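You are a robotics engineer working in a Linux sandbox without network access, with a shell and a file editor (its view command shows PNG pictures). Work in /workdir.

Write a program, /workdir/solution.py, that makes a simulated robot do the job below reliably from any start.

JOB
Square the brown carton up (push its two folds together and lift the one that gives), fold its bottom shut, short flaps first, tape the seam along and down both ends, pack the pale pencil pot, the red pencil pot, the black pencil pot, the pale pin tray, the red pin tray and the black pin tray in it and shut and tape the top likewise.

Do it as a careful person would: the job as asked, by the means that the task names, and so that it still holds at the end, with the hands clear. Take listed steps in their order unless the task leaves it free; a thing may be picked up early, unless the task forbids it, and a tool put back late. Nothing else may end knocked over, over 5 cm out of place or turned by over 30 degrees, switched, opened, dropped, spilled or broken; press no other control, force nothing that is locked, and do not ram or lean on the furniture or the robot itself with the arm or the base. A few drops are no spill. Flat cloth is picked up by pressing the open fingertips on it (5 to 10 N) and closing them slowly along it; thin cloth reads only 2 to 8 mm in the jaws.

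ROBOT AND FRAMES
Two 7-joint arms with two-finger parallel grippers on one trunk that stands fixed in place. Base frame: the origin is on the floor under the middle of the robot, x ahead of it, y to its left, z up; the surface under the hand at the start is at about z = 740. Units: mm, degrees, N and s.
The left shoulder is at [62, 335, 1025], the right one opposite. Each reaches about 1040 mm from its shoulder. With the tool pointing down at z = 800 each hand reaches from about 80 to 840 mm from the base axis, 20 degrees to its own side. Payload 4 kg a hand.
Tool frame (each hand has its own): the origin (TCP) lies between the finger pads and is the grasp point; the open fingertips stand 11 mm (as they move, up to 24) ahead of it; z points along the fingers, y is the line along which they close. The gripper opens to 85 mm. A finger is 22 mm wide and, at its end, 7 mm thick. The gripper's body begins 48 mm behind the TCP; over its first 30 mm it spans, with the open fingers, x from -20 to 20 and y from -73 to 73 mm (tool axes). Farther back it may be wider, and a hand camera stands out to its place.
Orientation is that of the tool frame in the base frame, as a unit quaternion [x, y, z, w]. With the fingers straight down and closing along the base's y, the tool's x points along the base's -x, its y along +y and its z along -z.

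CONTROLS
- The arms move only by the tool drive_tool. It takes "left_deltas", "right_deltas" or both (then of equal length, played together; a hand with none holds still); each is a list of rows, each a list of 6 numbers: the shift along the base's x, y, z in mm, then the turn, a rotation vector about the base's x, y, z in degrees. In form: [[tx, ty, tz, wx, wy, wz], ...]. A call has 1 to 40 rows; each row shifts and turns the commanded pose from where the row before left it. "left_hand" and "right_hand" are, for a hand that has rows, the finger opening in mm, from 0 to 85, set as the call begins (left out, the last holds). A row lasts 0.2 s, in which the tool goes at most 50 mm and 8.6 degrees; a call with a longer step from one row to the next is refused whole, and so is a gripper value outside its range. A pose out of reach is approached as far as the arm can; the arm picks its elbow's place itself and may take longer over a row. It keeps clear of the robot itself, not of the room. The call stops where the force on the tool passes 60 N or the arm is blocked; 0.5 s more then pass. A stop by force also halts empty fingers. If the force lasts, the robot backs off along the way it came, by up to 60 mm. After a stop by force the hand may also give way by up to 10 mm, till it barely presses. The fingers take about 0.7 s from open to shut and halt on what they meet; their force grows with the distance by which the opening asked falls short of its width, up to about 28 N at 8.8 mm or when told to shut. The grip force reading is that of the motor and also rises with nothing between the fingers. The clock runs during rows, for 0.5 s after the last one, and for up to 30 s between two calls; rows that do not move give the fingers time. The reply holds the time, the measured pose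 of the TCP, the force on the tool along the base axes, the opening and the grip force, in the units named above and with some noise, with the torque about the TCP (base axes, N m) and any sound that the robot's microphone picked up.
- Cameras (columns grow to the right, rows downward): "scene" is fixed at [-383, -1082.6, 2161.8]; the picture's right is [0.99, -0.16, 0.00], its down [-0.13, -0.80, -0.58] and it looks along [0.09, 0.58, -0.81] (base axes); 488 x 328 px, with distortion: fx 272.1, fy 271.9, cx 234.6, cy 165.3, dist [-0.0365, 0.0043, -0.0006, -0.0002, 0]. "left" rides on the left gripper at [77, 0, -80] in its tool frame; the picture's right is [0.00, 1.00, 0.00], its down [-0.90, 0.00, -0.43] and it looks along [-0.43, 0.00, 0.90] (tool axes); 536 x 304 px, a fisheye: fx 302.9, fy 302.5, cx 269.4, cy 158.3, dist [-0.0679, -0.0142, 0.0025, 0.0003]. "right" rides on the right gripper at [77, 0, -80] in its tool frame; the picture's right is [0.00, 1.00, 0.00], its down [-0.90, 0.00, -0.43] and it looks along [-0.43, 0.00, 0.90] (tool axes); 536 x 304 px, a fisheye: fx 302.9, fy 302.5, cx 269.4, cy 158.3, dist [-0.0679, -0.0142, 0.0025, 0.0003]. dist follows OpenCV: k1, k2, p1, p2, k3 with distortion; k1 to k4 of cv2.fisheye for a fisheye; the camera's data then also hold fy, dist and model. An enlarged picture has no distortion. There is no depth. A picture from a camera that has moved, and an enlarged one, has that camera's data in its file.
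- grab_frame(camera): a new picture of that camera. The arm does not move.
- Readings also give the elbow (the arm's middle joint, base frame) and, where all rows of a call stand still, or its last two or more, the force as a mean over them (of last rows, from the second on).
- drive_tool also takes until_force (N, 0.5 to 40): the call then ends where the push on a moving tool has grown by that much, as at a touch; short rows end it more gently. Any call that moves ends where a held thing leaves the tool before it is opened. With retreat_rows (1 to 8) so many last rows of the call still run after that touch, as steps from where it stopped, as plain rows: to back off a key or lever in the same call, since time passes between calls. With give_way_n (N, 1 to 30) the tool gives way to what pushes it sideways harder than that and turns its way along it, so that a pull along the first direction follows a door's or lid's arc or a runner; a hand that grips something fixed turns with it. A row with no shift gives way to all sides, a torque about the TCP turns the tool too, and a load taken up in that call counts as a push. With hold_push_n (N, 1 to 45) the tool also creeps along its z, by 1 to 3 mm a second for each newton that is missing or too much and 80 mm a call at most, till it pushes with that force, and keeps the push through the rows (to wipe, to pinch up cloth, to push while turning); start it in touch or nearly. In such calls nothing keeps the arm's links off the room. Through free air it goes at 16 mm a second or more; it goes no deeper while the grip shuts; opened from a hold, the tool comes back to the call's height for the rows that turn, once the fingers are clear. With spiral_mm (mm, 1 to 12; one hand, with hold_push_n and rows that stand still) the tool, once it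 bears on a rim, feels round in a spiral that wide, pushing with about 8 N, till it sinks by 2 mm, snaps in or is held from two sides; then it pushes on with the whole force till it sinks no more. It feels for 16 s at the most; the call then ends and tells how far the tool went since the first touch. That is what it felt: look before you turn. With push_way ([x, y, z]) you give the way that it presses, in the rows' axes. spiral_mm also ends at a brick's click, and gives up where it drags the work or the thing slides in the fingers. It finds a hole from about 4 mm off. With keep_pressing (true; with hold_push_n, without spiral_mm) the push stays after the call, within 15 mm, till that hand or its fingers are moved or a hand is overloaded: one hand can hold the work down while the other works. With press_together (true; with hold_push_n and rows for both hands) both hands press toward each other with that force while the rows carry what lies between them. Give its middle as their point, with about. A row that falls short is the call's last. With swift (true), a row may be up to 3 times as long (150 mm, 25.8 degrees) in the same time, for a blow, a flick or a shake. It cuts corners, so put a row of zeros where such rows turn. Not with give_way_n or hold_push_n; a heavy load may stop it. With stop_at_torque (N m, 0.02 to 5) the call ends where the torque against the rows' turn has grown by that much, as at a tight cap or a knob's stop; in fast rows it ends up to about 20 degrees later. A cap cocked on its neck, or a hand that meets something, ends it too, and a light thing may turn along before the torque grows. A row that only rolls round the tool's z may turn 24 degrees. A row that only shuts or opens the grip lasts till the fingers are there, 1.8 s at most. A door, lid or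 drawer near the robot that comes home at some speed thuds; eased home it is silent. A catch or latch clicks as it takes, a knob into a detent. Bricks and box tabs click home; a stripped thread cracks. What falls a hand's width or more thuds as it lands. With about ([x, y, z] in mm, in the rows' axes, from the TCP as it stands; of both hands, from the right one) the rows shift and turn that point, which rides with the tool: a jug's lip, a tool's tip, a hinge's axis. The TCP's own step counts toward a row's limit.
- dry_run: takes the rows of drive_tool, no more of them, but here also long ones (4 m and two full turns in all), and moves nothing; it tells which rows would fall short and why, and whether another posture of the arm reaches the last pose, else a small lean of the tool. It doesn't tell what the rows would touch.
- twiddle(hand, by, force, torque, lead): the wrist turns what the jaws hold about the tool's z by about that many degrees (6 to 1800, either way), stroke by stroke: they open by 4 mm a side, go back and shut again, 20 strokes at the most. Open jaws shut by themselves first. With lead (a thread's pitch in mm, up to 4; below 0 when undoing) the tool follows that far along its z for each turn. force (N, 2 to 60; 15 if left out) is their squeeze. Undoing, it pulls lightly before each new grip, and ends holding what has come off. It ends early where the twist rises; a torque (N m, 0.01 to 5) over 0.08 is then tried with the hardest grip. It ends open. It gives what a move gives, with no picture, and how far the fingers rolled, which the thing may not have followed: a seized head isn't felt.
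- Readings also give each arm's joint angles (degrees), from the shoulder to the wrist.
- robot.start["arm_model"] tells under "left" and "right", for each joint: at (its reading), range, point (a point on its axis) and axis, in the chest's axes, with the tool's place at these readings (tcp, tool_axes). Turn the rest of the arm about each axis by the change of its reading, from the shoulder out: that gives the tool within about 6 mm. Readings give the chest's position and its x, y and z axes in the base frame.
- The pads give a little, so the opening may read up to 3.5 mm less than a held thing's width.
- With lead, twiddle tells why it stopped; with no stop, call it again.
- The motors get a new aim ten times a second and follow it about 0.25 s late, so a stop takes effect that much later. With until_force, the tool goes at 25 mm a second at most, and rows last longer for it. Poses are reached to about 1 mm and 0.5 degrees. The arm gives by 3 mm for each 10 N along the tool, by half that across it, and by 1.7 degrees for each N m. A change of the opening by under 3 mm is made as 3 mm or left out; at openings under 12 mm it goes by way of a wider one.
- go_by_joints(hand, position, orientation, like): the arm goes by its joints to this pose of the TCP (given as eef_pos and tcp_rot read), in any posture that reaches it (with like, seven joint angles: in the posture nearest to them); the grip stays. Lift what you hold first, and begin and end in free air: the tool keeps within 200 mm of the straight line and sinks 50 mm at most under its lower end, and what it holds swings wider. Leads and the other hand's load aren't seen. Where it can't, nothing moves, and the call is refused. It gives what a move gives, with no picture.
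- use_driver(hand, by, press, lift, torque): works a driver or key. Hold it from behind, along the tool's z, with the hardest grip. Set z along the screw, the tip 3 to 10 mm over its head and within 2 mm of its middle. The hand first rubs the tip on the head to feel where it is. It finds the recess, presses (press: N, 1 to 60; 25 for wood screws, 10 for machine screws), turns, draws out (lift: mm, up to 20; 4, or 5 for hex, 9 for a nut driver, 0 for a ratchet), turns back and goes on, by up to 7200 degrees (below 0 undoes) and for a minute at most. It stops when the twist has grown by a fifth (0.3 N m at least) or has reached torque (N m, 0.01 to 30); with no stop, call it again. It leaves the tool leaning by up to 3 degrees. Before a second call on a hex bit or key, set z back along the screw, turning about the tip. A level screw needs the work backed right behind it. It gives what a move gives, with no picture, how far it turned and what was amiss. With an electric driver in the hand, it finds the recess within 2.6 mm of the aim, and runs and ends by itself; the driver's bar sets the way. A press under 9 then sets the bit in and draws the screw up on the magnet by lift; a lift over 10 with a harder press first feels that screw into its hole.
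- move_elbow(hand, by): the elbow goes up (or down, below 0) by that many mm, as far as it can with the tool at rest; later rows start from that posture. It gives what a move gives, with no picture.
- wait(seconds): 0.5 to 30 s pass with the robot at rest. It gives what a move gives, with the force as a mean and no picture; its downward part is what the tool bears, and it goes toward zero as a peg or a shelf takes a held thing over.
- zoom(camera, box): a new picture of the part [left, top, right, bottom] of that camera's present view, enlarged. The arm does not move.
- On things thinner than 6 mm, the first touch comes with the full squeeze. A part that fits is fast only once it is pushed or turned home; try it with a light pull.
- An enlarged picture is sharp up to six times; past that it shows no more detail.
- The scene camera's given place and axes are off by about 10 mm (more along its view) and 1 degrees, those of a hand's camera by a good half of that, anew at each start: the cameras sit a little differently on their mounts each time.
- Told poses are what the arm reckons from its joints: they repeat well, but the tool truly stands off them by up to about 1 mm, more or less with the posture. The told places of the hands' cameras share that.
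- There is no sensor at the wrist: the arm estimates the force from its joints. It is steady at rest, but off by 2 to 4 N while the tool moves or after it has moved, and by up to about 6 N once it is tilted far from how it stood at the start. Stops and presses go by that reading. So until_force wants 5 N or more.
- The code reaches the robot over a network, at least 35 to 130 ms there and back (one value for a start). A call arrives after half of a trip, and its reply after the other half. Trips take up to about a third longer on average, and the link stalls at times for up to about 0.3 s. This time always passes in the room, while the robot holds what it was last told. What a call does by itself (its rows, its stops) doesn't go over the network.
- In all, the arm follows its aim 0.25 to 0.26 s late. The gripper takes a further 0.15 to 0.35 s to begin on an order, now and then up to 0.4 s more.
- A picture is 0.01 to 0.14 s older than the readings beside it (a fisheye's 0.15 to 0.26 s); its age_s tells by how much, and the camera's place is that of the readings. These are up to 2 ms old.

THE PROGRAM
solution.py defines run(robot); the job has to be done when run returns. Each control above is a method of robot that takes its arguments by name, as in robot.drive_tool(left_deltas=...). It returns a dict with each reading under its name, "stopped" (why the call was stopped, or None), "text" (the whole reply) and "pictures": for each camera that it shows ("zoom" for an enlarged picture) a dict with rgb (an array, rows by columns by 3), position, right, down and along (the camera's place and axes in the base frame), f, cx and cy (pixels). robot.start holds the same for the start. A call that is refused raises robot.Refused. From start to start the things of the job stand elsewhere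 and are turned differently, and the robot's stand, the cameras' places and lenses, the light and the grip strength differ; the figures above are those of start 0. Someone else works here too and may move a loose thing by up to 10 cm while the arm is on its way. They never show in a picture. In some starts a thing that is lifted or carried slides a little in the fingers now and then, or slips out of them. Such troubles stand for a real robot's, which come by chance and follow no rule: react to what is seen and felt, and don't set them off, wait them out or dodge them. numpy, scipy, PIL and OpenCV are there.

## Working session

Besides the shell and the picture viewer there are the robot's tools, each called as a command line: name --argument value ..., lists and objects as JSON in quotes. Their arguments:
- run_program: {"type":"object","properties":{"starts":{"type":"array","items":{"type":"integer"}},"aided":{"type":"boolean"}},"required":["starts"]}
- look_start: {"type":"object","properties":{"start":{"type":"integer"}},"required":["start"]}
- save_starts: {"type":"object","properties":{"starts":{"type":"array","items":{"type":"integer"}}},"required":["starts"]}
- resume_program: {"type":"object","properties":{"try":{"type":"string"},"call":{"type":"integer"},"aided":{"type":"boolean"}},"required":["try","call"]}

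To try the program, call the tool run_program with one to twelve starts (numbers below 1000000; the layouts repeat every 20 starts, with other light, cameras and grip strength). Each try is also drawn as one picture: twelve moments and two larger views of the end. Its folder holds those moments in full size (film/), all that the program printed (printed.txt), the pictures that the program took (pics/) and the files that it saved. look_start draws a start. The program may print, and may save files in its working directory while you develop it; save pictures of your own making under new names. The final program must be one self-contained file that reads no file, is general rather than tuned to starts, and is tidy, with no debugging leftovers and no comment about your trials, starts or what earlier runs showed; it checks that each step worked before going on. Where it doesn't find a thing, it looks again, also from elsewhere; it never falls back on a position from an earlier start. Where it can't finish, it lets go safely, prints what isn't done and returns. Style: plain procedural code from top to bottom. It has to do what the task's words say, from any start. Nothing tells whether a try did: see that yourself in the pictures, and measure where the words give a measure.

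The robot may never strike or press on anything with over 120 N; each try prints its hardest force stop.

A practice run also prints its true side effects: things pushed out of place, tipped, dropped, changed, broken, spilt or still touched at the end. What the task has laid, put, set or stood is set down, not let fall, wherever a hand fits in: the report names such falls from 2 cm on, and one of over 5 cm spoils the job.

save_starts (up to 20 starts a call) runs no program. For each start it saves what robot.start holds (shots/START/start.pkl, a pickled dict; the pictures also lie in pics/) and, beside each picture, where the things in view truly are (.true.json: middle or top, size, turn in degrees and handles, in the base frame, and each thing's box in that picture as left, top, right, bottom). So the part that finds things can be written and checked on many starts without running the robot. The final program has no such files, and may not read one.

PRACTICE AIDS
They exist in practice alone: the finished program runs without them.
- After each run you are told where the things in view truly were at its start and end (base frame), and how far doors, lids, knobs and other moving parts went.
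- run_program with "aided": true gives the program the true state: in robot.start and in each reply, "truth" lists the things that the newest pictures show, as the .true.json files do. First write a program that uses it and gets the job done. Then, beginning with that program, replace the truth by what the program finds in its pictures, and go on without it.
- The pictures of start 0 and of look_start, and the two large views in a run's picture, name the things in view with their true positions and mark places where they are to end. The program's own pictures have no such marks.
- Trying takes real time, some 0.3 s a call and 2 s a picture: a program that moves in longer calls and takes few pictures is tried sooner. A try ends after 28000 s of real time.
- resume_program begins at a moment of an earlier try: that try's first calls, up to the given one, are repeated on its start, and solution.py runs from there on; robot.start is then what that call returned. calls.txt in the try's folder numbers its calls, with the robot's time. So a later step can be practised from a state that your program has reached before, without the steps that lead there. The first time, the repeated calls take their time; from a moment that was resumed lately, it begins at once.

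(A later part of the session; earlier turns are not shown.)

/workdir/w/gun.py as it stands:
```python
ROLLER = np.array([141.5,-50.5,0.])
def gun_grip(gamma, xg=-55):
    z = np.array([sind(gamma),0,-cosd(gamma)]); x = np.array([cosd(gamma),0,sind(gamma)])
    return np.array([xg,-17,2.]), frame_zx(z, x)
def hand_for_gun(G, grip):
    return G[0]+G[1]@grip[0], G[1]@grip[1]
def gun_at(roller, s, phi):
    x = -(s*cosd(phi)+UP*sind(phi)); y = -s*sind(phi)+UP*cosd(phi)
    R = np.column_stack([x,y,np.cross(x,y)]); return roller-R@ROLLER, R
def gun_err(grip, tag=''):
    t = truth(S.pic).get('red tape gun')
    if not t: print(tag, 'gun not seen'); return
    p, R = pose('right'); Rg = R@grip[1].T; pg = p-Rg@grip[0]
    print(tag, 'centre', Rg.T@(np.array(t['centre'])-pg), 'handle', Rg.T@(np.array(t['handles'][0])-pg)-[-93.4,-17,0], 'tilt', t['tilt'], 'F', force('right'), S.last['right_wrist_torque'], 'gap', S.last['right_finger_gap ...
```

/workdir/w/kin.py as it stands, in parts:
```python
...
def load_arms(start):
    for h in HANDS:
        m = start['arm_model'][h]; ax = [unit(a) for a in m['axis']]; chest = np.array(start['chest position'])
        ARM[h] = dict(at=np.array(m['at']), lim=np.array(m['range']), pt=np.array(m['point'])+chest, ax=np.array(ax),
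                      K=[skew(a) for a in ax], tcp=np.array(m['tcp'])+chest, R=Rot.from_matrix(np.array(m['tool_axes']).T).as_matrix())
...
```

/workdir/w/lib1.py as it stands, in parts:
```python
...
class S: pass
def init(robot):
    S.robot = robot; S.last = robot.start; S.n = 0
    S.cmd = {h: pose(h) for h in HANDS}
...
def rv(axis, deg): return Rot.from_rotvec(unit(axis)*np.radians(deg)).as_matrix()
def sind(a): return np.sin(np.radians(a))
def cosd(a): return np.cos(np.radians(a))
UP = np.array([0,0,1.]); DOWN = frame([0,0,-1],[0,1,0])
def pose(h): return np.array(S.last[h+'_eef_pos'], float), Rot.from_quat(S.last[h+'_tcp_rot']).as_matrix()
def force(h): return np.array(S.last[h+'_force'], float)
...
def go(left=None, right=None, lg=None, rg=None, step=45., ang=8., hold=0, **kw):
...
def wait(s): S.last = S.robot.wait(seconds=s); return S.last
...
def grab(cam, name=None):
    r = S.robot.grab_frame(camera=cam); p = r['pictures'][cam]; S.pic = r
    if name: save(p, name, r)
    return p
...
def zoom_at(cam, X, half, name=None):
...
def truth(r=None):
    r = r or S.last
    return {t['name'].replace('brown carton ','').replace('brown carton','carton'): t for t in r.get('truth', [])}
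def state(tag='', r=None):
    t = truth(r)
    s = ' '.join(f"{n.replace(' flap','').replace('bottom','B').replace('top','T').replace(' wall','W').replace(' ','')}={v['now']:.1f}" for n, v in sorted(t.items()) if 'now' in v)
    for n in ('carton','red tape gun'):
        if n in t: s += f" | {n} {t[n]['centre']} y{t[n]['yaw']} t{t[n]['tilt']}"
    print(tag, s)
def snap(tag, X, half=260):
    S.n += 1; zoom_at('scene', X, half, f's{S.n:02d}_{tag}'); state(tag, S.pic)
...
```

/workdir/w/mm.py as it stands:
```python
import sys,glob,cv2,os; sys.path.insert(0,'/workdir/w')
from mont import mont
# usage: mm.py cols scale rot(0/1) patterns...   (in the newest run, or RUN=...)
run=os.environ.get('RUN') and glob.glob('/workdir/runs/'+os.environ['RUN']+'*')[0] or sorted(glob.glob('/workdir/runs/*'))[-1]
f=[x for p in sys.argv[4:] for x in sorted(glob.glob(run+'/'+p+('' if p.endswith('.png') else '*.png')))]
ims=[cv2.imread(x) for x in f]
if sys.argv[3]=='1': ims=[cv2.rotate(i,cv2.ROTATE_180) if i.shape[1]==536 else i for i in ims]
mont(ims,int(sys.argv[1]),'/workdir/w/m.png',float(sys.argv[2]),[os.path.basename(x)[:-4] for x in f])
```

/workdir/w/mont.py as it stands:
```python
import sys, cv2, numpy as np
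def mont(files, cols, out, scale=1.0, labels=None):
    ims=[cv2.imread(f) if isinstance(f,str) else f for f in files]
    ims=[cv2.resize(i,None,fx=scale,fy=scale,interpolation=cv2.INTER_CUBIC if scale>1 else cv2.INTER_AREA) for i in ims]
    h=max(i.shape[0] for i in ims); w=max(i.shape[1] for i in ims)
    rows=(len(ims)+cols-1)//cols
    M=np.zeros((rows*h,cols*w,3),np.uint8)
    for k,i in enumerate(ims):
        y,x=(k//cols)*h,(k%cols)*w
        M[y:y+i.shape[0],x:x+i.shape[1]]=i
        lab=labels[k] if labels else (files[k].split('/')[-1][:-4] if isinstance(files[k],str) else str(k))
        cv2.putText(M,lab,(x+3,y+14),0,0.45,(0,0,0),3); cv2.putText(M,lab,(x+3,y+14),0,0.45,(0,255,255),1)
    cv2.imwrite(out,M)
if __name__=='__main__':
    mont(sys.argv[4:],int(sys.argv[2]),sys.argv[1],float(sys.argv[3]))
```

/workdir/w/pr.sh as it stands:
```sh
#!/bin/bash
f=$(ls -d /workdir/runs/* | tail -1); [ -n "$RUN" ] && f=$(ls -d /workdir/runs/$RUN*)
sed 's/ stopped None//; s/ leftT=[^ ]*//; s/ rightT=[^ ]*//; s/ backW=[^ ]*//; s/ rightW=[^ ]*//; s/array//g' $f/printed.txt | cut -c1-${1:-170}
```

View /workdir/w/m2.png

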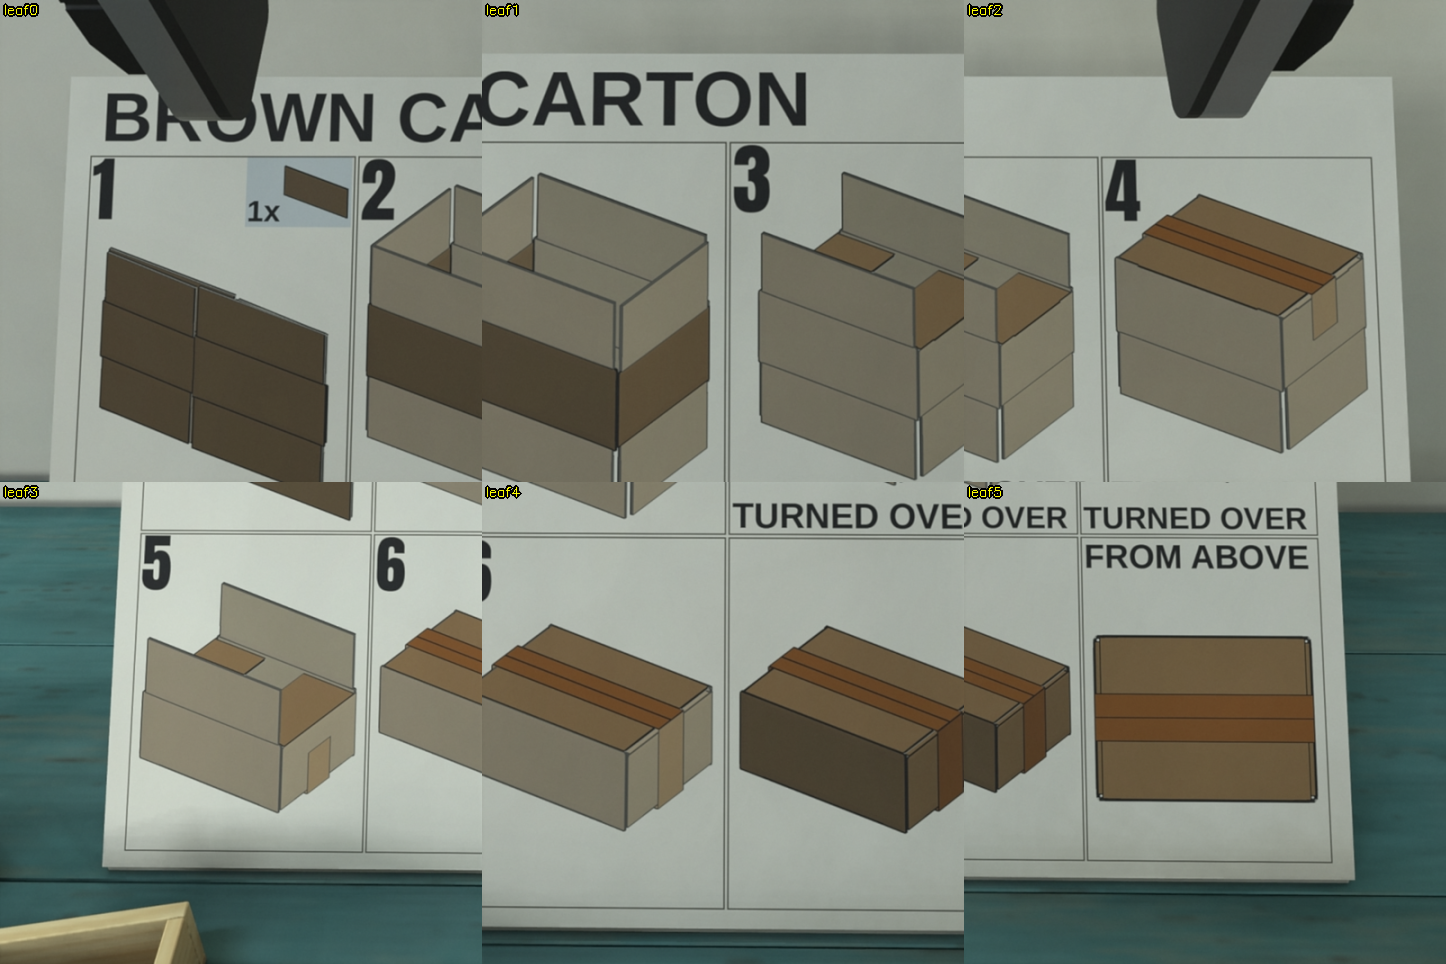

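View /workdir/w/m.png

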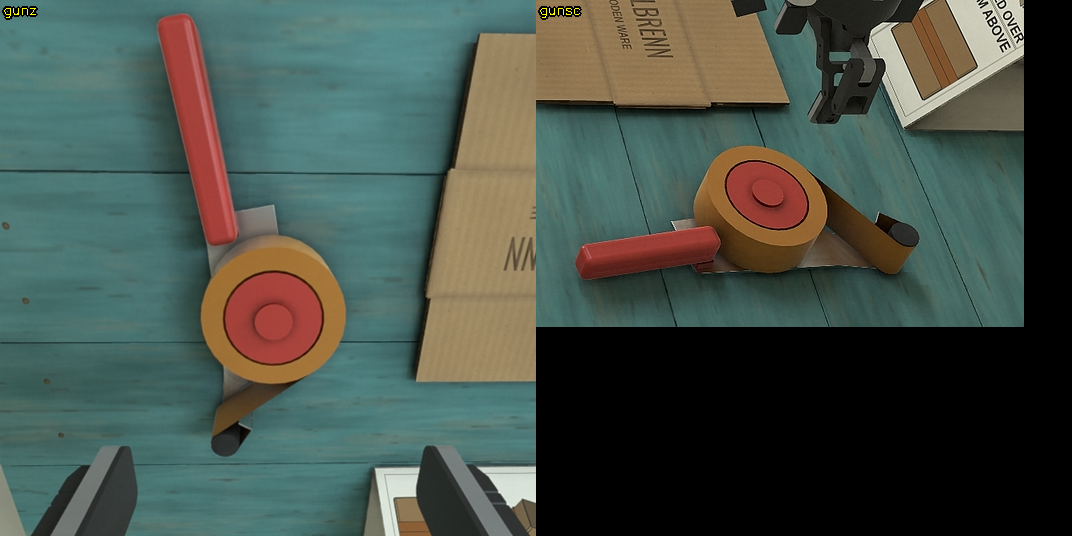

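```bash
cd /workdir; cat > w/e12.py <<'EOF'
def run(robot):
    init(robot); load_arms(robot.start)
    u = np.array([cosd(-87),sind(-87),0]); v = np.cross(UP, u)
    T = np.array([377.5,-231.5,917.])
    def P(a, b, z): return T+a*u+b*v+z*UP
    def up(ps, z): return (ps[0]+z*UP, ps[1])
    def rep(tag):
        print(tag, 'Fr', force('right'), S.last['right_wrist_torque'], 'Fl', force('left'), [l for l in S.last['text'].split('\n') if 'sound' in l or 'heard' in l or 'tape' in l.lower()[:30]], S.last['stopped']); state('   ')
    grip = gun_grip(45)
    def at(X, phi):
        G = gun_at(X,-u,phi); p, R = hand_for_gun(G,grip); Q = rv(G[1][:,1], -2); return X+Q@(p-X), Q@R
    grab('scene'); S.scene = S.pic['pictures']['scene']
    for a in (128,124,120,116):
        go(right=at(P(a,0,-50),95), step=2, hold=2); rep('u%d'%a)
    snap('touch', P(113,0,-20), 120); gun_err(grip)
    go(right=at(P(116,0,-25),95), step=5, hold=2); rep('z-25')
    go(right=at(P(116,0,-3),95), step=5, hold=2); rep('z-3')
    snap('wall', P(113,0,-20), 120); gun_err(grip)
    go(right=[at(P(113+3*cosd(a),0,8*sind(a)),95-a/9) for a in (30,60,90)], step=3, ang=2, hold=2); rep('corner')
    go(right=at(P(60,0,9),70), step=8, ang=4, hold=2); rep('top60')
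    snap('top', P(80,0,0), 150); gun_err(grip)
    print(S.last['text'])
EOF
cat w/lib1.py w/kin.py w/box.py w/gun.py w/e12.py > solution.py
```

```text
(no output)
```

resume_program --try "024_start3" --call 93 --aided true

```text
start 3: the program ran to its end; ended at 233 s after 12 calls; force stops 0; side effects: carton back bottom is still touched; carton front bottom is still touched; tape gun is still touched; picture: runs/025_start3/film.png
truly, at the start (base frame, mm): brown carton middle [373.0, -155.0, 742.0], turned -90.0 degrees; pale pencil pot middle [572.0, 179.0, 775.0], turned -32.0 degrees; brown carton inside top [331.0, -155.0, 823.0], turned -90.0 degrees; red pencil pot middle [383.0, 103.0, 775.0], turned -168.0 degrees; black pencil pot middle [235.0, 185.0, 775.0], turned 3.0 degrees; pale pin tray middle [545.0, -47.0, 757.0], turned -80.0 degrees; red pin tray middle [345.0, 256.0, 757.0], turned 152.0 degrees; black pin tray middle [581.0, 64.0, 757.0], turned 144.0 degrees; leaflet middle [707.0, -235.0, 873.0], turned -90.0 degrees; brown carton front top flap middle [462.0, -155.0, 742.0], turned to 0.0 degrees (shut 90.0, open 0.0); brown carton left top flap middle [458.0, -125.0, 748.0], turned to 0.0 degrees (shut 90.0, open 0.0); brown carton back top flap middle [462.0, -315.0, 751.0], turned to 0.0 degrees (shut 90.0, open 0.0); brown carton left wall middle [373.0, -125.0, 748.0], turned to 2.0 degrees (shut 90.0, open 0.0); brown carton back wall middle [373.0, -315.0, 751.0], turned to 178.0 degrees (shut 90.0, open 0.0); brown carton left bottom flap middle [288.0, -125.0, 748.0], turned to 0.0 degrees (shut 90.0, open 0.0); brown carton front bottom flap middle [284.0, -155.0, 742.0], turned to 0.0 degrees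 (shut 90.0, open 0.0)
truly, at the end (base frame, mm): brown carton middle [295.0, -235.0, 869.0], turned -87.0 degrees; pale pencil pot middle [572.0, 179.0, 775.0], turned -32.0 degrees; brown carton inside top [377.0, -231.0, 911.0], turned -87.0 degrees; red pencil pot middle [383.0, 103.0, 775.0], turned -168.0 degrees; black pencil pot middle [235.0, 185.0, 775.0], turned 3.0 degrees; pale pin tray middle [545.0, -47.0, 757.0], turned -80.0 degrees; red pin tray middle [345.0, 256.0, 757.0], turned 152.0 degrees; black pin tray middle [581.0, 64.0, 757.0], turned 144.0 degrees; brown carton left bottom flap middle [375.0, -158.0, 913.0], turned to 90.0 degrees (shut 90.0, open 0.0); brown carton back bottom flap middle [418.0, -224.0, 917.0], turned to 90.3 degrees (shut 90.0, open 0.0); brown carton left wall middle [371.0, -117.0, 869.0], turned to 91.8 degrees (shut 90.0, open 0.0); brown carton front bottom flap middle [336.0, -233.0, 917.0], turned to 90.0 degrees (shut 90.0, open 0.0); red tape gun middle [393.0, -300.0, 1079.0], turned -88.0 degrees; brown carton back wall middle [458.0, -222.0, 869.0], turned to 88.2 degrees (shut 90.0, open 0.0); brown carton right bottom flap middle [379.0, -300.0, 913.0], turned to 90.0 degrees (shut 90.0, open 0.0); brown carton left top flap middle [371.0, -117.0, 784.0], turned to 0.0 degrees (shut 90.0, open 0.0)
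truly, parts that move: brown carton front top flap turns from 90 (shut) to 0 (open) degrees: 0 at the start, 0 to 0 on the way, 0 at the end; brown carton left top flap turns from 90 (shut) to 0 (open) degrees: 0 at the start, 0 to 0 on the way, 0 at the end; brown carton back top flap turns from 90 (shut) to 0 (open) degrees: 0 at the start, 0 to 0 on the way, 0 at the end; brown carton left wall turns from 90 (shut) to 0 (open) degrees: 2 at the start, 2 to 91.8 on the way, 91.8 at the end; brown carton back wall turns from 90 (shut) to 0 (open) degrees: 178 at the start, 88.2 to 178 on the way, 88.2 at the end; brown carton left bottom flap turns from 90 (shut) to 0 (open) degrees: 0 at the start, 0 to 90 on the way, 90 at the end; brown carton front bottom flap turns from 90 (shut) to 0 (open) degrees: 0 at the start, 0 to 90 on the way, 90 at the end; brown carton right wall turns from 90 (shut) to 0 (open) degrees: 91.8 at the start, 91.8 to 91.8 on the way, 91.8 at the end
3 F [ 0.2 -5.7 -7.2] [-0.59, -0.6, 0.12] gap 22.0 19.5
z-25 Fr [ 1.9 -6.7 -7.3] [-0.62, -0.37, 0.24] Fl [-2.7 -0.7 10.5] [] None
    backB=87.3 backW=88.3 frontB=88.4 leftB=89.6 leftT=0.0 leftW=91.7 rightB=89.7 | carton [295.0, -237.0, 869.0] y-87.0 t90 | red tape gun [399.0, -413.0, 1020.0] y47.0 t93
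z-3 Fr [ 2.  -5.1 -7. ] [-0.6, -0.19, 0.0] Fl [-2.9  0.1 10.6] [] None
    backB=87.5 backW=88.3 frontB=88.5 leftB=89.6 leftT=0.0 leftW=91.7 rightB=89.7 | carton [295.0, -237.0, 869.0] y-87.0 t90 | red tape gun [400.0, -412.0, 1042.0] y47.0 t93
wall backB=87.5 backW=88.3 frontB=88.5 leftB=89.6 leftT=0.0 leftW=91.7 rightB=89.7 | carton [295.0, -237.0, 869.0] y-87.0 t90 | red tape gun [400.0, -412.0, 1042.0] y47.0 t93
 centre [ 7.9  0.4 -9.7] handle [ 8.5 -0.5 -0.7] tilt 93 F [ 2.  -5.1 -7. ] [-0.6, -0.19, 0.0] gap 22.0 19.7
corner Fr [ 0.2 -5.2 -7.1] [-0.72, -0.54, 0.01] Fl [-3.9  1.7  9.5] [] None
    backB=88.2 backW=88.3 frontB=89.0 leftB=89.7 leftT=0.0 leftW=91.7 rightB=89.7 | carton [295.0, -236.0, 870.0] y-87.0 t90 | red tape gun [399.0, -387.0, 1062.0] y-63.0 t93
top60 Fr [ 1.8 -3.4  4.9] [-0.8, -0.4, -0.03] Fl [-2.9  1.8  6.3] ['heard: rip'] None
    backB=90.3 backW=88.2 frontB=90.0 leftB=90.0 leftT=0.0 leftW=91.8 rightB=90.0 | carton [295.0, -235.0, 869.0] y-87.0 t90 | red tape gun [393.0, -300.0, 1079.0] y-88.0 t85
top backB=90.3 backW=88.2 frontB=90.0 leftB=90.0 leftT=0.0 leftW=91.8 rightB=90.0 | carton [295.0, -235.0, 869.0] y-87.0 t90 | red tape gun [393.0, -300.0, 1079.0] y-88.0 t85
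 centre [ 6.2  8.2 -6.8] handle [ 9.9 -4.7 -2.4] tilt 85 F [ 1.8 -3.4  4.9] [-0.8, -0.4, -0.03] gap 27.9 19.4
time: 233.1
left_eef_pos: [374.8, -164.2, 932.3]
left_tcp_rot: [0.69, -0.657, 0.221, 0.208]
left_force: [-2.9, 1.8, 6.3]
left_mean force: [-2.96, 1.7, 6.19]
left_wrist_torque: [-0.21, -0.24, 0.24]
left_finger_gap: 88.0
left_grasp_force: 2.6
left_joint angles: [38.3, 29.7, -10.8, 102.1, -40.2, 26.5, 73.8]
left_elbow: [226.0, 206.0, 1391.0]
right_eef_pos: [383.6, -254.8, 1127.2]
right_tcp_rot: [-0.089, 0.911, -0.161, 0.369]
right_force: [1.8, -3.4, 4.9]
right_mean force: [1.77, -2.99, 4.83]
right_wrist_torque: [-0.8, -0.4, -0.03]
right_finger_gap: 27.9
right_grasp_force: 19.4
right_joint angles: [54.7, -16.6, 0.9, 123.6, 50.7, 65.4, 118.2]
right_elbow: [-5.0, -431.2, 1428.0]
right joints allow a turn about the tool's z of: [360.0, -60.0]
chest position: [-0.3, 0.2, 1024.8]
chest axes: [[1.0, 0.0, 0.0002], [0.0, 1.0, -0.0001], [-0.0002, 0.0001, 1.0]]
heard: rip
```

```bash
cd /workdir; head -16 runs/025_start3/printed.txt | cut -c1-220; python3 w/mm.py 3 1.0 0 's0'
```

```text
u128 Fr [ 0.3 -3.3 -6.8] [0.45, -0.45, 0.2] Fl [-2.3 -2.9 10.3] [] None
    backB=86.7 backW=88.2 frontB=88.1 leftB=89.6 leftT=0.0 leftW=91.8 rightB=89.7 | carton [295.0, -238.0, 869.0] y-87.0 t90 | red tape gun [401.0, -420.0, 995.0] y61.0 t93
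u124 Fr [ 0.2 -3.1 -7.3] [0.0, -0.54, -0.05] Fl [-2.3 -2.6 10.4] [] None
    backB=86.8 backW=88.2 frontB=88.1 leftB=89.6 leftT=0.0 leftW=91.8 rightB=89.7 | carton [295.0, -238.0, 869.0] y-87.0 t90 | red tape gun [401.0, -417.0, 996.0] y58.0 t93
u120 Fr [ 1.1 -4.4 -7.5] [-0.26, -0.53, 0.13] Fl [-2.4 -2.3 10.5] [] None
    backB=86.8 backW=88.2 frontB=88.1 leftB=89.6 leftT=0.0 leftW=91.8 rightB=89.7 | carton [295.0, -238.0, 869.0] y-87.0 t90 | red tape gun [400.0, -415.0, 995.0] y51.0 t93
u116 Fr [ 0.2 -5.7 -7.2] [-0.59, -0.6, 0.12] Fl [-2.5 -1.5 10.5] [] None
    backB=86.9 backW=88.2 frontB=88.1 leftB=89.6 leftT=0.0 leftW=91.8 rightB=89.7 | carton [295.0, -237.0, 869.0] y-87.0 t90 | red tape gun [400.0, -413.0, 995.0] y47.0 t93
touch backB=86.9 backW=88.2 frontB=88.1 leftB=89.6 leftT=0.0 leftW=91.8 rightB=89.7 | carton [295.0, -237.0, 869.0] y-87.0 t90 | red tape gun [400.0, -413.0, 995.0] y47.0 t93
 centre [ 7.9  0.6 -8.8] handle [ 8.4 -0.2 -1. ] tilt 93 F [ 0.2 -5.7 -7.2] [-0.59, -0.6, 0.12] gap 22.0 19.5
z-25 Fr [ 1.9 -6.7 -7.3] [-0.62, -0.37, 0.24] Fl [-2.7 -0.7 10.5] [] None
    backB=87.3 backW=88.3 frontB=88.4 leftB=89.6 leftT=0.0 leftW=91.7 rightB=89.7 | carton [295.0, -237.0, 869.0] y-87.0 t90 | red tape gun [399.0, -413.0, 1020.0] y47.0 t93
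z-3 Fr [ 2.  -5.1 -7. ] [-0.6, -0.19, 0.0] Fl [-2.9  0.1 10.6] [] None
    backB=87.5 backW=88.3 frontB=88.5 leftB=89.6 leftT=0.0 leftW=91.7 rightB=89.7 | carton [295.0, -237.0, 869.0] y-87.0 t90 | red tape gun [400.0, -412.0, 1042.0] y47.0 t93
wall backB=87.5 backW=88.3 frontB=88.5 leftB=89.6 leftT=0.0 leftW=91.7 rightB=89.7 | carton [295.0, -237.0, 869.0] y-87.0 t90 | red tape gun [400.0, -412.0, 1042.0] y47.0 t93
 centre [ 7.9  0.4 -9.7] handle [ 8.5 -0.5 -0.7] tilt 93 F [ 2.  -5.1 -7. ] [-0.6, -0.19, 0.0] gap 22.0 19.7
```

View /workdir/w/m.png

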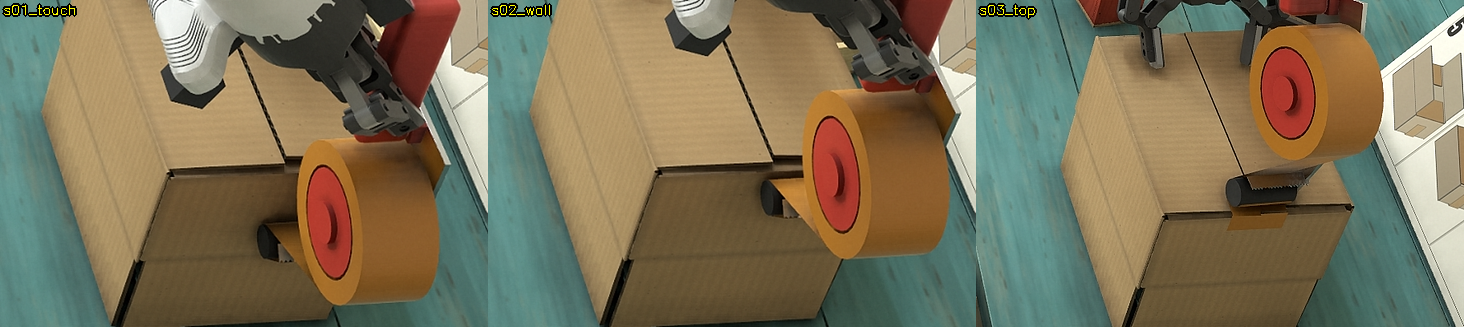

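```bash
cd /workdir; tail -4 runs/025_start3/calls.txt; cat >> w/lib1.py <<'EOF'
def heard(): return [l[7:] for l in S.last['text'].split('\n') if l.startswith('heard')]
EOF
cat > w/e13.py <<'EOF'
def run(robot):
    init(robot); load_arms(robot.start)
    u = np.array([cosd(-87),sind(-87),0]); v = np.cross(UP, u)
    T = np.array([377.5,-228.5,917.])
    def P(a, b, z): return T+a*u+b*v+z*UP
    def rep(tag):
        print(tag, 'Fr', force('right'), S.last['right_wrist_torque'], 'gap', S.last['right_finger_gap'], heard(), S.last['stopped'])
    def mv(d, tag, step=5):
        go(right=(S.cmd['right'][0]+d, S.cmd['right'][1]), step=step, hold=2); rep(tag)
    grip = gun_grip(45)
    grab('scene'); S.scene = S.pic['pictures']['scene']
    print([k for k in S.last], [t['name'] for t in S.pic['truth']])
    zoom_at('scene', P(100,0,0), 70, 's00'); grab('right', 's00r'); grab('left', 's00l')
    wait(1); rep('wait')
    mv(-u*20, 'a'); snap('a', P(80,0,0), 100); gun_err(grip)
    mv(-u*20, 'b'); snap('b', P(80,0,0), 100); gun_err(grip)
    mv(UP*15, 'up15'); snap('c', P(80,0,0), 100); gun_err(grip)
    mv(UP*20, 'up35'); snap('d', P(80,0,0), 100); gun_err(grip)
    mv(UP*40, 'up75'); snap('e', P(80,0,0), 130); gun_err(grip)
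EOF
cat w/lib1.py w/kin.py w/box.py w/gun.py w/e13.py > solution.py
```

```text
102 225.1 s zoom
103 229.3 s drive_tool
104 233.1 s drive_tool
105 233.3 s zoom
```

resume_program --try "025_start3" --call 105 --aided true

```text
start 3: the program ran to its end; ended at 246 s after 15 calls; force stops 0; side effects: carton back bottom is still touched; carton front bottom is still touched; tape gun is still touched; picture: runs/026_start3/film.png
truly, at the start (base frame, mm): brown carton middle [373.0, -155.0, 742.0], turned -90.0 degrees; pale pencil pot middle [572.0, 179.0, 775.0], turned -32.0 degrees; brown carton inside top [331.0, -155.0, 823.0], turned -90.0 degrees; red pencil pot middle [383.0, 103.0, 775.0], turned -168.0 degrees; black pencil pot middle [235.0, 185.0, 775.0], turned 3.0 degrees; pale pin tray middle [545.0, -47.0, 757.0], turned -80.0 degrees; red pin tray middle [345.0, 256.0, 757.0], turned 152.0 degrees; black pin tray middle [581.0, 64.0, 757.0], turned 144.0 degrees; leaflet middle [707.0, -235.0, 873.0], turned -90.0 degrees; brown carton front top flap middle [462.0, -155.0, 742.0], turned to 0.0 degrees (shut 90.0, open 0.0); brown carton left top flap middle [458.0, -125.0, 748.0], turned to 0.0 degrees (shut 90.0, open 0.0); brown carton back top flap middle [462.0, -315.0, 751.0], turned to 0.0 degrees (shut 90.0, open 0.0); brown carton left wall middle [373.0, -125.0, 748.0], turned to 2.0 degrees (shut 90.0, open 0.0); brown carton back wall middle [373.0, -315.0, 751.0], turned to 178.0 degrees (shut 90.0, open 0.0); brown carton left bottom flap middle [288.0, -125.0, 748.0], turned to 0.0 degrees (shut 90.0, open 0.0); brown carton front bottom flap middle [284.0, -155.0, 742.0], turned to 0.0 degrees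 (shut 90.0, open 0.0)
truly, at the end (base frame, mm): brown carton middle [295.0, -237.0, 869.0], turned -87.0 degrees; pale pencil pot middle [572.0, 179.0, 775.0], turned -32.0 degrees; brown carton inside top [377.0, -233.0, 911.0], turned -87.0 degrees; red pencil pot middle [383.0, 103.0, 775.0], turned -168.0 degrees; pale pin tray middle [545.0, -47.0, 757.0], turned -80.0 degrees; red pin tray middle [345.0, 256.0, 757.0], turned 152.0 degrees; black pin tray middle [581.0, 64.0, 757.0], turned 144.0 degrees; brown carton left bottom flap middle [374.0, -159.0, 913.0], turned to 89.7 degrees (shut 90.0, open 0.0); brown carton back bottom flap middle [417.0, -226.0, 918.0], turned to 89.2 degrees (shut 90.0, open 0.0); brown carton left wall middle [371.0, -119.0, 869.0], turned to 91.8 degrees (shut 90.0, open 0.0); brown carton front bottom flap middle [336.0, -235.0, 917.0], turned to 89.8 degrees (shut 90.0, open 0.0); red tape gun middle [393.0, -251.0, 1148.0], turned -81.0 degrees; brown carton back wall middle [458.0, -224.0, 869.0], turned to 88.2 degrees (shut 90.0, open 0.0); brown carton right bottom flap middle [379.0, -302.0, 913.0], turned to 89.7 degrees (shut 90.0, open 0.0); brown carton back top flap middle [458.0, -224.0, 780.0], turned to 0.7 degrees (shut 90.0, open 0.0); brown carton front top flap middle [295.0, -237.0, 780.0], turned to 0.8 degrees (shut 90.0, open 0.0)
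truly, parts that move: brown carton front top flap turns from 90 (shut) to 0 (open) degrees: 0 at the start, 0 to 0.9 on the way, 0.8 at the end; brown carton left top flap turns from 90 (shut) to 0 (open) degrees: 0 at the start, 0 to 0 on the way, 0 at the end; brown carton back top flap turns from 90 (shut) to 0 (open) degrees: 0 at the start, 0 to 0.7 on the way, 0.7 at the end; brown carton left wall turns from 90 (shut) to 0 (open) degrees: 2 at the start, 2 to 91.8 on the way, 91.8 at the end; brown carton back wall turns from 90 (shut) to 0 (open) degrees: 178 at the start, 88.2 to 178 on the way, 88.2 at the end; brown carton left bottom flap turns from 90 (shut) to 0 (open) degrees: 0 at the start, 0 to 90 on the way, 89.7 at the end; brown carton front bottom flap turns from 90 (shut) to 0 (open) degrees: 0 at the start, 0 to 90.2 on the way, 89.8 at the end; brown carton back bottom flap turns from 90 (shut) to 0 (open) degrees: 86.6 at the start, 86.6 to 90.3 on the way, 89.2 at the end
r_gap', 'left_grasp_force', 'left_joint angles', 'left_elbow', 'right_eef_pos', 'right_tcp_rot', 'right_force', 'right_wrist_torque', 'right_finger_gap', 'right_grasp_force', 'right_joint angles', 'right_elbow', 'chest position', 'chest axes', '5.49 times; it has an f, cx and cy of its own', 'truth', 'pictures', 'arm_model'] ['brown carton', 'pale pencil pot', 'brown carton inside', 'red pencil pot', 'black pencil pot', 'pale pin tray', 'red pin tray', 'black pin tray', 'brown carton left bottom flap', 'brown carton back bottom flap', 'brown carton left wall', 'brown carton front bottom flap', 'red tape gun', 'brown carton back wall', 'brown carton right bottom flap', 'brown carton left top flap']
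wait Fr [ 1.5 -2.8  4.4] [-0.54, -0.31, 0.05] gap 24.9 [] None
a Fr [ 1.1 -3.7  5.6] [-0.58, -0.23, 0.29] gap 24.9 [] None
a backB=90.3 backW=88.2 frontB=90.2 frontT=0.9 leftB=90.0 leftW=91.8 rightB=90.0 | carton [295.0, -237.0, 869.0] y-87.0 t90 | red tape gun [396.0, -274.0, 1080.0] y-79.0 t91
 centre [  2.2   3.6 -11.3] handle [ 3.7 -2.7 -1.2] tilt 91 F [ 1.1 -3.7  5.6] [-0.58, -0.23, 0.29] gap 24.9 20.0
b Fr [ 1.7 -3.2  5. ] [-0.54, -0.23, 0.11] gap 24.9 [] None
b backB=90.3 backW=88.2 frontB=90.2 frontT=0.9 leftB=90.0 leftW=91.8 rightB=90.0 | carton [295.0, -237.0, 869.0] y-87.0 t90 | red tape gun [394.0, -253.0, 1080.0] y-79.0 t91
 centre [  2.2   3.6 -10.8] handle [ 3.7 -2.7 -0.7] tilt 91 F [ 1.7 -3.2  5. ] [-0.54, -0.23, 0.11] gap 24.9 19.8
up15 Fr [ 0.6 -1.7 -6.6] [0.3, -0.22, 0.05] gap 22.0 [] None
c backB=89.4 backW=88.2 frontB=89.9 frontT=0.9 leftB=89.7 leftW=91.8 rightB=89.7 | carton [295.0, -237.0, 869.0] y-87.0 t90 | red tape gun [392.0, -251.0, 1088.0] y-81.0 t92
 centre [ 2.5  0.1 -9.2] handle [ 3.5 -0.8 -2.4] tilt 92 F [ 0.6 -1.7 -6.6] [0.3, -0.22, 0.05] gap 22.0 20.3
up35 Fr [ 1.9 -2.6 -7.8] [0.42, -0.32, 0.08] gap 22.0 [] None
d backB=89.3 backW=88.2 frontB=89.9 leftB=89.7 leftT=0.0 leftW=91.8 rightB=89.7 | carton [295.0, -237.0, 869.0] y-87.0 t90 | red tape gun [393.0, -251.0, 1108.0] y-81.0 t92
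 centre [ 3.2  0.2 -9.9] handle [ 3.2 -0.2 -2.9] tilt 92 F [ 1.9 -2.6 -7.8] [0.42, -0.32, 0.08] gap 22.0 19.8
up75 Fr [ 1.4 -0.3 -6. ] [0.22, -0.07, -0.3] gap 22.0 [] None
e backB=89.2 backT=0.7 backW=88.2 frontB=89.8 leftB=89.7 leftW=91.8 rightB=89.7 | carton [295.0, -237.0, 869.0] y-87.0 t90 | red tape gun [393.0, -251.0, 1148.0] y-81.0 t92
 centre [ 3.1  0.1 -9.8] handle [ 3.2 -0.3 -2.8] tilt 92 F [ 1.4 -0.3 -6. ] [0.22, -0.07, -0.3] gap 22.0 19.8
```

```bash
cd /workdir; python3 w/mm.py 3 1.0 0 's0'
```

```text
(no output)
```

View /workdir/w/m.png

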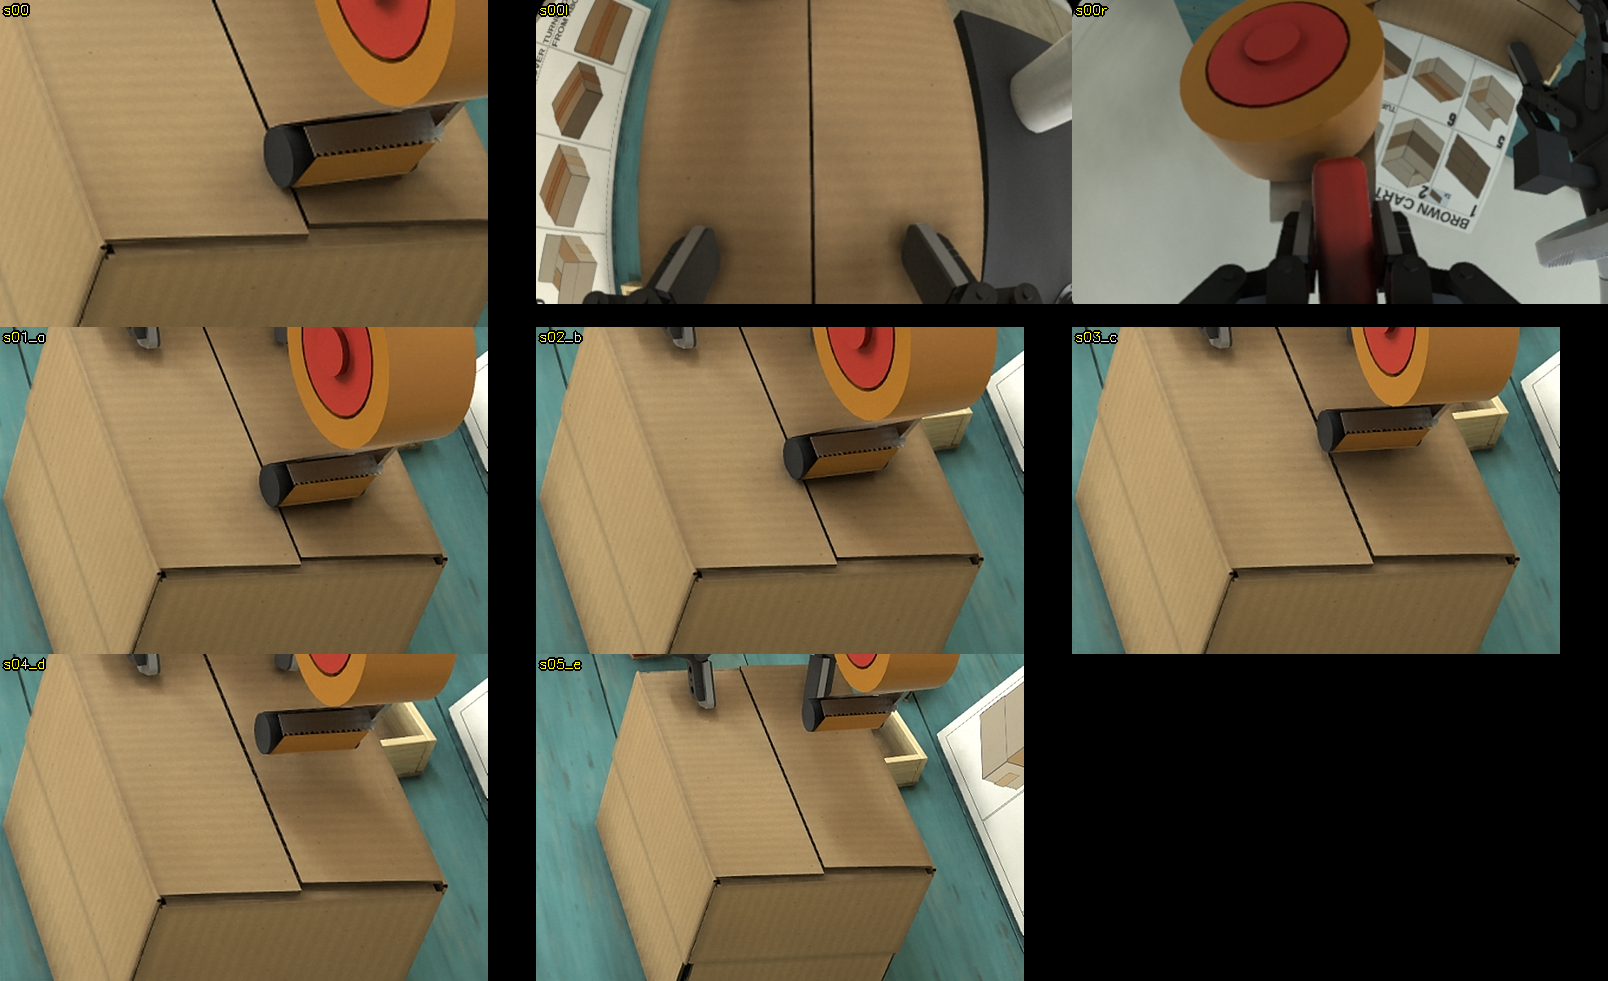

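```bash
cd /workdir; cat >> w/gun.py <<'EOF'
def regrip(grip):
    t = truth(S.last).get('red tape gun') or truth(S.pic)['red tape gun']
    p, R = pose('right'); Rg = R@grip[1].T; pg = p-Rg@grip[0]
    dc = Rg.T@(np.array(t['centre'])-pg); dh = Rg.T@(np.array(t['handles'][0])-pg)-[-93.4,-17,0]
    Q = Rot.from_rotvec([0, -(dc[2]-dh[2])/93.4, (dc[1]-dh[1])/93.4]).as_matrix()
    return Q.T@(grip[0]-dc), Q.T@grip[1]
def roller_true(grip):
    g = regrip(grip); p, R = pose('right'); Rg = R@g[1].T
    return p+Rg@(ROLLER-g[0])
EOF
cat > w/e14.py <<'EOF'
def run(robot):
    init(robot); load_arms(robot.start)
    u = np.array([cosd(-87),sind(-87),0]); v = np.cross(UP, u)
    T = np.array([377.0,-234,917.])
    def P(a, b, z): return T+a*u+b*v+z*UP
    def rep(tag):
        d = roller_true(grip0)-T
        print(tag, 'roller', np.array([d@u,d@v,d[2]]), 'Fr', force('right'), S.last['right_wrist_torque'], 'gap', S.last['right_finger_gap'], 'Fl', force('left'), heard(), S.last['stopped'], truth()['carton']['centre'])
    grip0 = gun_grip(45)
    def at(X, phi): return hand_for_gun(gun_at(X,-u,phi),grip)
    S.scene = grab('scene'); gun_err(grip0); grip = regrip(grip0)
    go(left=(S.cmd['left'][0]-12*UP, S.cmd['left'][1]), step=4); rep('hold')
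    go(right=at(P(140,0,-50),130), step=20, ang=5, hold=2); rep('tilt'); gun_err(grip0); grip = regrip(grip0)
    for a in (130,126,122,118,114):
        go(right=at(P(a,0,-50),130), step=2, hold=2); rep('u%d'%a)
    snap('touch', P(113,0,-30), 90)
    for z in (-35,-20,-5):
        go(right=at(P(114,0,z),130), step=4, hold=2); rep('z%d'%z); snap('z%d'%z, P(113,0,-30), 90)
    go(right=at(P(150,0,-5),130), step=5, hold=2); rep('off'); snap('off', P(113,0,-30), 90)
EOF
cat w/lib1.py w/kin.py w/box.py w/gun.py w/e14.py > solution.py
```

```text
(no output)
```

resume_program --try "024_start3" --call 93 --aided true

```text
start 3: the program crashed; ended at 240 s after 11 calls; force stops 0; side effects: carton back bottom is still touched; carton front bottom is still touched; tape gun is still touched; picture: runs/027_start3/film.png
truly, at the start (base frame, mm): brown carton middle [373.0, -155.0, 742.0], turned -90.0 degrees; pale pencil pot middle [572.0, 179.0, 775.0], turned -32.0 degrees; brown carton inside top [331.0, -155.0, 823.0], turned -90.0 degrees; red pencil pot middle [383.0, 103.0, 775.0], turned -168.0 degrees; black pencil pot middle [235.0, 185.0, 775.0], turned 3.0 degrees; pale pin tray middle [545.0, -47.0, 757.0], turned -80.0 degrees; red pin tray middle [345.0, 256.0, 757.0], turned 152.0 degrees; black pin tray middle [581.0, 64.0, 757.0], turned 144.0 degrees; leaflet middle [707.0, -235.0, 873.0], turned -90.0 degrees; brown carton front top flap middle [462.0, -155.0, 742.0], turned to 0.0 degrees (shut 90.0, open 0.0); brown carton left top flap middle [458.0, -125.0, 748.0], turned to 0.0 degrees (shut 90.0, open 0.0); brown carton back top flap middle [462.0, -315.0, 751.0], turned to 0.0 degrees (shut 90.0, open 0.0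); brown carton left wall middle [373.0, -125.0, 748.0], turned to 2.0 degrees (shut 90.0, open 0.0); brown carton back wall middle [373.0, -315.0, 751.0], turned to 178.0 degrees (shut 90.0, open 0.0); brown carton left bottom flap middle [288.0, -125.0, 748.0], turned to 0.0 degrees (shut 90.0, open 0.0); brown carton front bottom flap middle [284.0, -155.0, 742.0], turned to 0.0 degrees (shut 90.0, open 0.0)
truly, at the end (base frame, mm): brown carton middle [298.0, -237.0, 869.0], turned -87.0 degrees; pale pencil pot middle [572.0, 179.0, 775.0], turned -32.0 degrees; brown carton inside top [380.0, -233.0, 912.0], turned -87.0 degrees; red pencil pot middle [383.0, 103.0, 775.0], turned -168.0 degrees; black pencil pot middle [235.0, 185.0, 775.0], turned 3.0 degrees; pale pin tray middle [545.0, -47.0, 757.0], turned -80.0 degrees; red pin tray middle [345.0, 256.0, 757.0], turned 152.0 degrees; black pin tray middle [581.0, 64.0, 757.0], turned 144.0 degrees; brown carton left bottom flap middle [377.0, -159.0, 913.0], turned to 90.0 degrees (shut 90.0, open 0.0); brown carton back bottom flap middle [421.0, -226.0, 917.0], turned to 90.3 degrees (shut 90.0, open 0.0); brown carton left wall middle [374.0, -119.0, 869.0], turned to 91.7 degrees (shut 90.0, open 0.0); brown carton front bottom flap middle [339.0, -235.0, 917.0], turned to 90.3 degrees (shut 90.0, open 0.0); brown carton back wall middle [461.0, -224.0, 870.0], turned to 88.3 degrees (shut 90.0, open 0.0); brown carton right bottom flap middle [382.0, -301.0, 914.0], turned to 90.0 degrees (shut 90.0, open 0.0); brown carton right top flap middle [382.0, -303.0, 817.0], turned to 78.1 degrees (shut 90.0, open 0.0); brown carton back top flap middle [459.0, -225.0, 781.0], turned to 2.7 degrees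 (shut 90.0, open 0.0)
truly, parts that move: brown carton front top flap turns from 90 (shut) to 0 (open) degrees: 0 at the start, -0.6 to 0 on the way, -0.6 at the end; brown carton left top flap turns from 90 (shut) to 0 (open) degrees: 0 at the start, 0 to 0 on the way, 0 at the end; brown carton back top flap turns from 90 (shut) to 0 (open) degrees: 0 at the start, 0 to 2.7 on the way, 2.7 at the end; brown carton left wall turns from 90 (shut) to 0 (open) degrees: 2 at the start, 2 to 91.8 on the way, 91.7 at the end; brown carton back wall turns from 90 (shut) to 0 (open) degrees: 178 at the start, 88.2 to 178 on the way, 88.3 at the end; brown carton left bottom flap turns from 90 (shut) to 0 (open) degrees: 0 at the start, 0 to 90 on the way, 90 at the end; brown carton front bottom flap turns from 90 (shut) to 0 (open) degrees: 0 at the start, 0 to 90.3 on the way, 90.3 at the end; brown carton back bottom flap turns from 90 (shut) to 0 (open) degrees: 86.6 at the start, 86.6 to 90.3 on the way, 90.3 at the end
 centre [  3.3  -0.2 -12.1] handle [4.2 0.2 0.8] tilt 96 F [ 0.8 -0.8 -7.4] [0.16, -0.24, -0.01] gap 22.0 20.2
hold roller [133.5  30.8 -53.3] Fr [ 0.8 -0.8 -7.4] [0.17, -0.25, -0.01] gap 22.0 Fl [-3.4  0.4 25.1] [] None [297.0, -238.0, 869.0]
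tilt roller [122.5  26.2 -48.2] Fr [ 1.9 -4.8 -5.3] [-0.26, -0.04, 0.32] gap 24.0 Fl [-3.1  0.4 25. ] ['thud'] None [297.0, -238.0, 869.0]
 centre [  4.3 -95.4 -29.7] handle [  32.3 -144.6  -11.1] tilt 96 F [ 1.9 -4.8 -5.3] [-0.26, -0.04, 0.32] gap 24.0 19.5
u130 roller [ 90.3  17.6 -24.6] Fr [-0.5 -6.5  5.5] [0.63, -0.86, -0.05] gap 22.9 Fl [-2.9  1.8 25.2] [] None [297.0, -237.0, 869.0]
u126 roller [ 90.5  18.6 -24.8] Fr [ -0.5 -10.6   7.5] [0.42, -0.69, 0.0] gap 22.9 Fl [-2.6  1.7 25.1] [] None [297.0, -237.0, 869.0]
u122 roller [ 90.3  18.  -24.6] Fr [  0.1 -11.8   7.2] [0.6, -0.8, 0.05] gap 22.9 Fl [-2.1  3.8 25.9] [] None [297.0, -236.0, 870.0]
u118 roller [ 90.4  18.  -24.7] Fr [ -1.1 -13.2   9.4] [0.48, -0.8, 0.01] gap 22.9 Fl [-2.   4.2 25.6] [] None [298.0, -236.0, 870.0]
u114 roller [ 90.2  17.8 -24.5] Fr [ -1.5 -12.8   9.2] [0.46, -0.76, 0.02] gap 22.9 Fl [-3.   5.2 25.9] [] None [298.0, -236.0, 870.0]
touch backB=90.3 backW=88.3 frontB=90.3 leftB=90.0 leftT=0.0 leftW=91.7 rightB=90.0 rightT=80.9 | carton [298.0, -236.0, 870.0] y-87.0 t90
Traceback (most recent call last):
  File "solution.py", line 238, in run
    go(right=at(P(114,0,z),130), step=4, hold=2); rep('z%d'%z); snap('z%d'%z, P(113,0,-30), 90)
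                                                  ~~~^^^^^^^^^
  File "solution.py", line 227, in rep
    d = roller_true(grip0)-T
        ~~~~~~~~~~~^^^^^^^
  File "solution.py", line 219, in roller_true
    g = regrip(grip); p, R = pose('right'); Rg = R@g[1].T
  File "solution.py", line 213, in regrip
    t = truth(S.last).get('red tape gun') or truth(S.pic)['red tape gun']
                                             ~~~~~~~~~~~~^^^^^^^^^^^^^^^^
KeyError: 'red tape gun'
```

```bash
cd /workdir; w/pr.sh 200 | grep -v backB | head -8; python3 w/mm.py 3 1.0 0 's0'
```

```text
 centre [  3.3  -0.2 -12.1] handle [4.2 0.2 0.8] tilt 96 F [ 0.8 -0.8 -7.4] [0.16, -0.24, -0.01] gap 22.0 20.2
hold roller [133.5  30.8 -53.3] Fr [ 0.8 -0.8 -7.4] [0.17, -0.25, -0.01] gap 22.0 Fl [-3.4  0.4 25.1] [] None [297.0, -238.0, 869.0]
tilt roller [122.5  26.2 -48.2] Fr [ 1.9 -4.8 -5.3] [-0.26, -0.04, 0.32] gap 24.0 Fl [-3.1  0.4 25. ] ['thud'] None [297.0, -238.0, 869.0]
 centre [  4.3 -95.4 -29.7] handle [  32.3 -144.6  -11.1] tilt 96 F [ 1.9 -4.8 -5.3] [-0.26, -0.04, 0.32] gap 24.0 19.5
u130 roller [ 90.3  17.6 -24.6] Fr [-0.5 -6.5  5.5] [0.63, -0.86, -0.05] gap 22.9 Fl [-2.9  1.8 25.2] [] None [297.0, -237.0, 869.0]
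u126 roller [ 90.5  18.6 -24.8] Fr [ -0.5 -10.6   7.5] [0.42, -0.69, 0.0] gap 22.9 Fl [-2.6  1.7 25.1] [] None [297.0, -237.0, 869.0]
u122 roller [ 90.3  18.  -24.6] Fr [  0.1 -11.8   7.2] [0.6, -0.8, 0.05] gap 22.9 Fl [-2.1  3.8 25.9] [] None [297.0, -236.0, 870.0]
u118 roller [ 90.4  18.  -24.7] Fr [ -1.1 -13.2   9.4] [0.48, -0.8, 0.01] gap 22.9 Fl [-2.   4.2 25.6] [] None [298.0, -236.0, 870.0]
```

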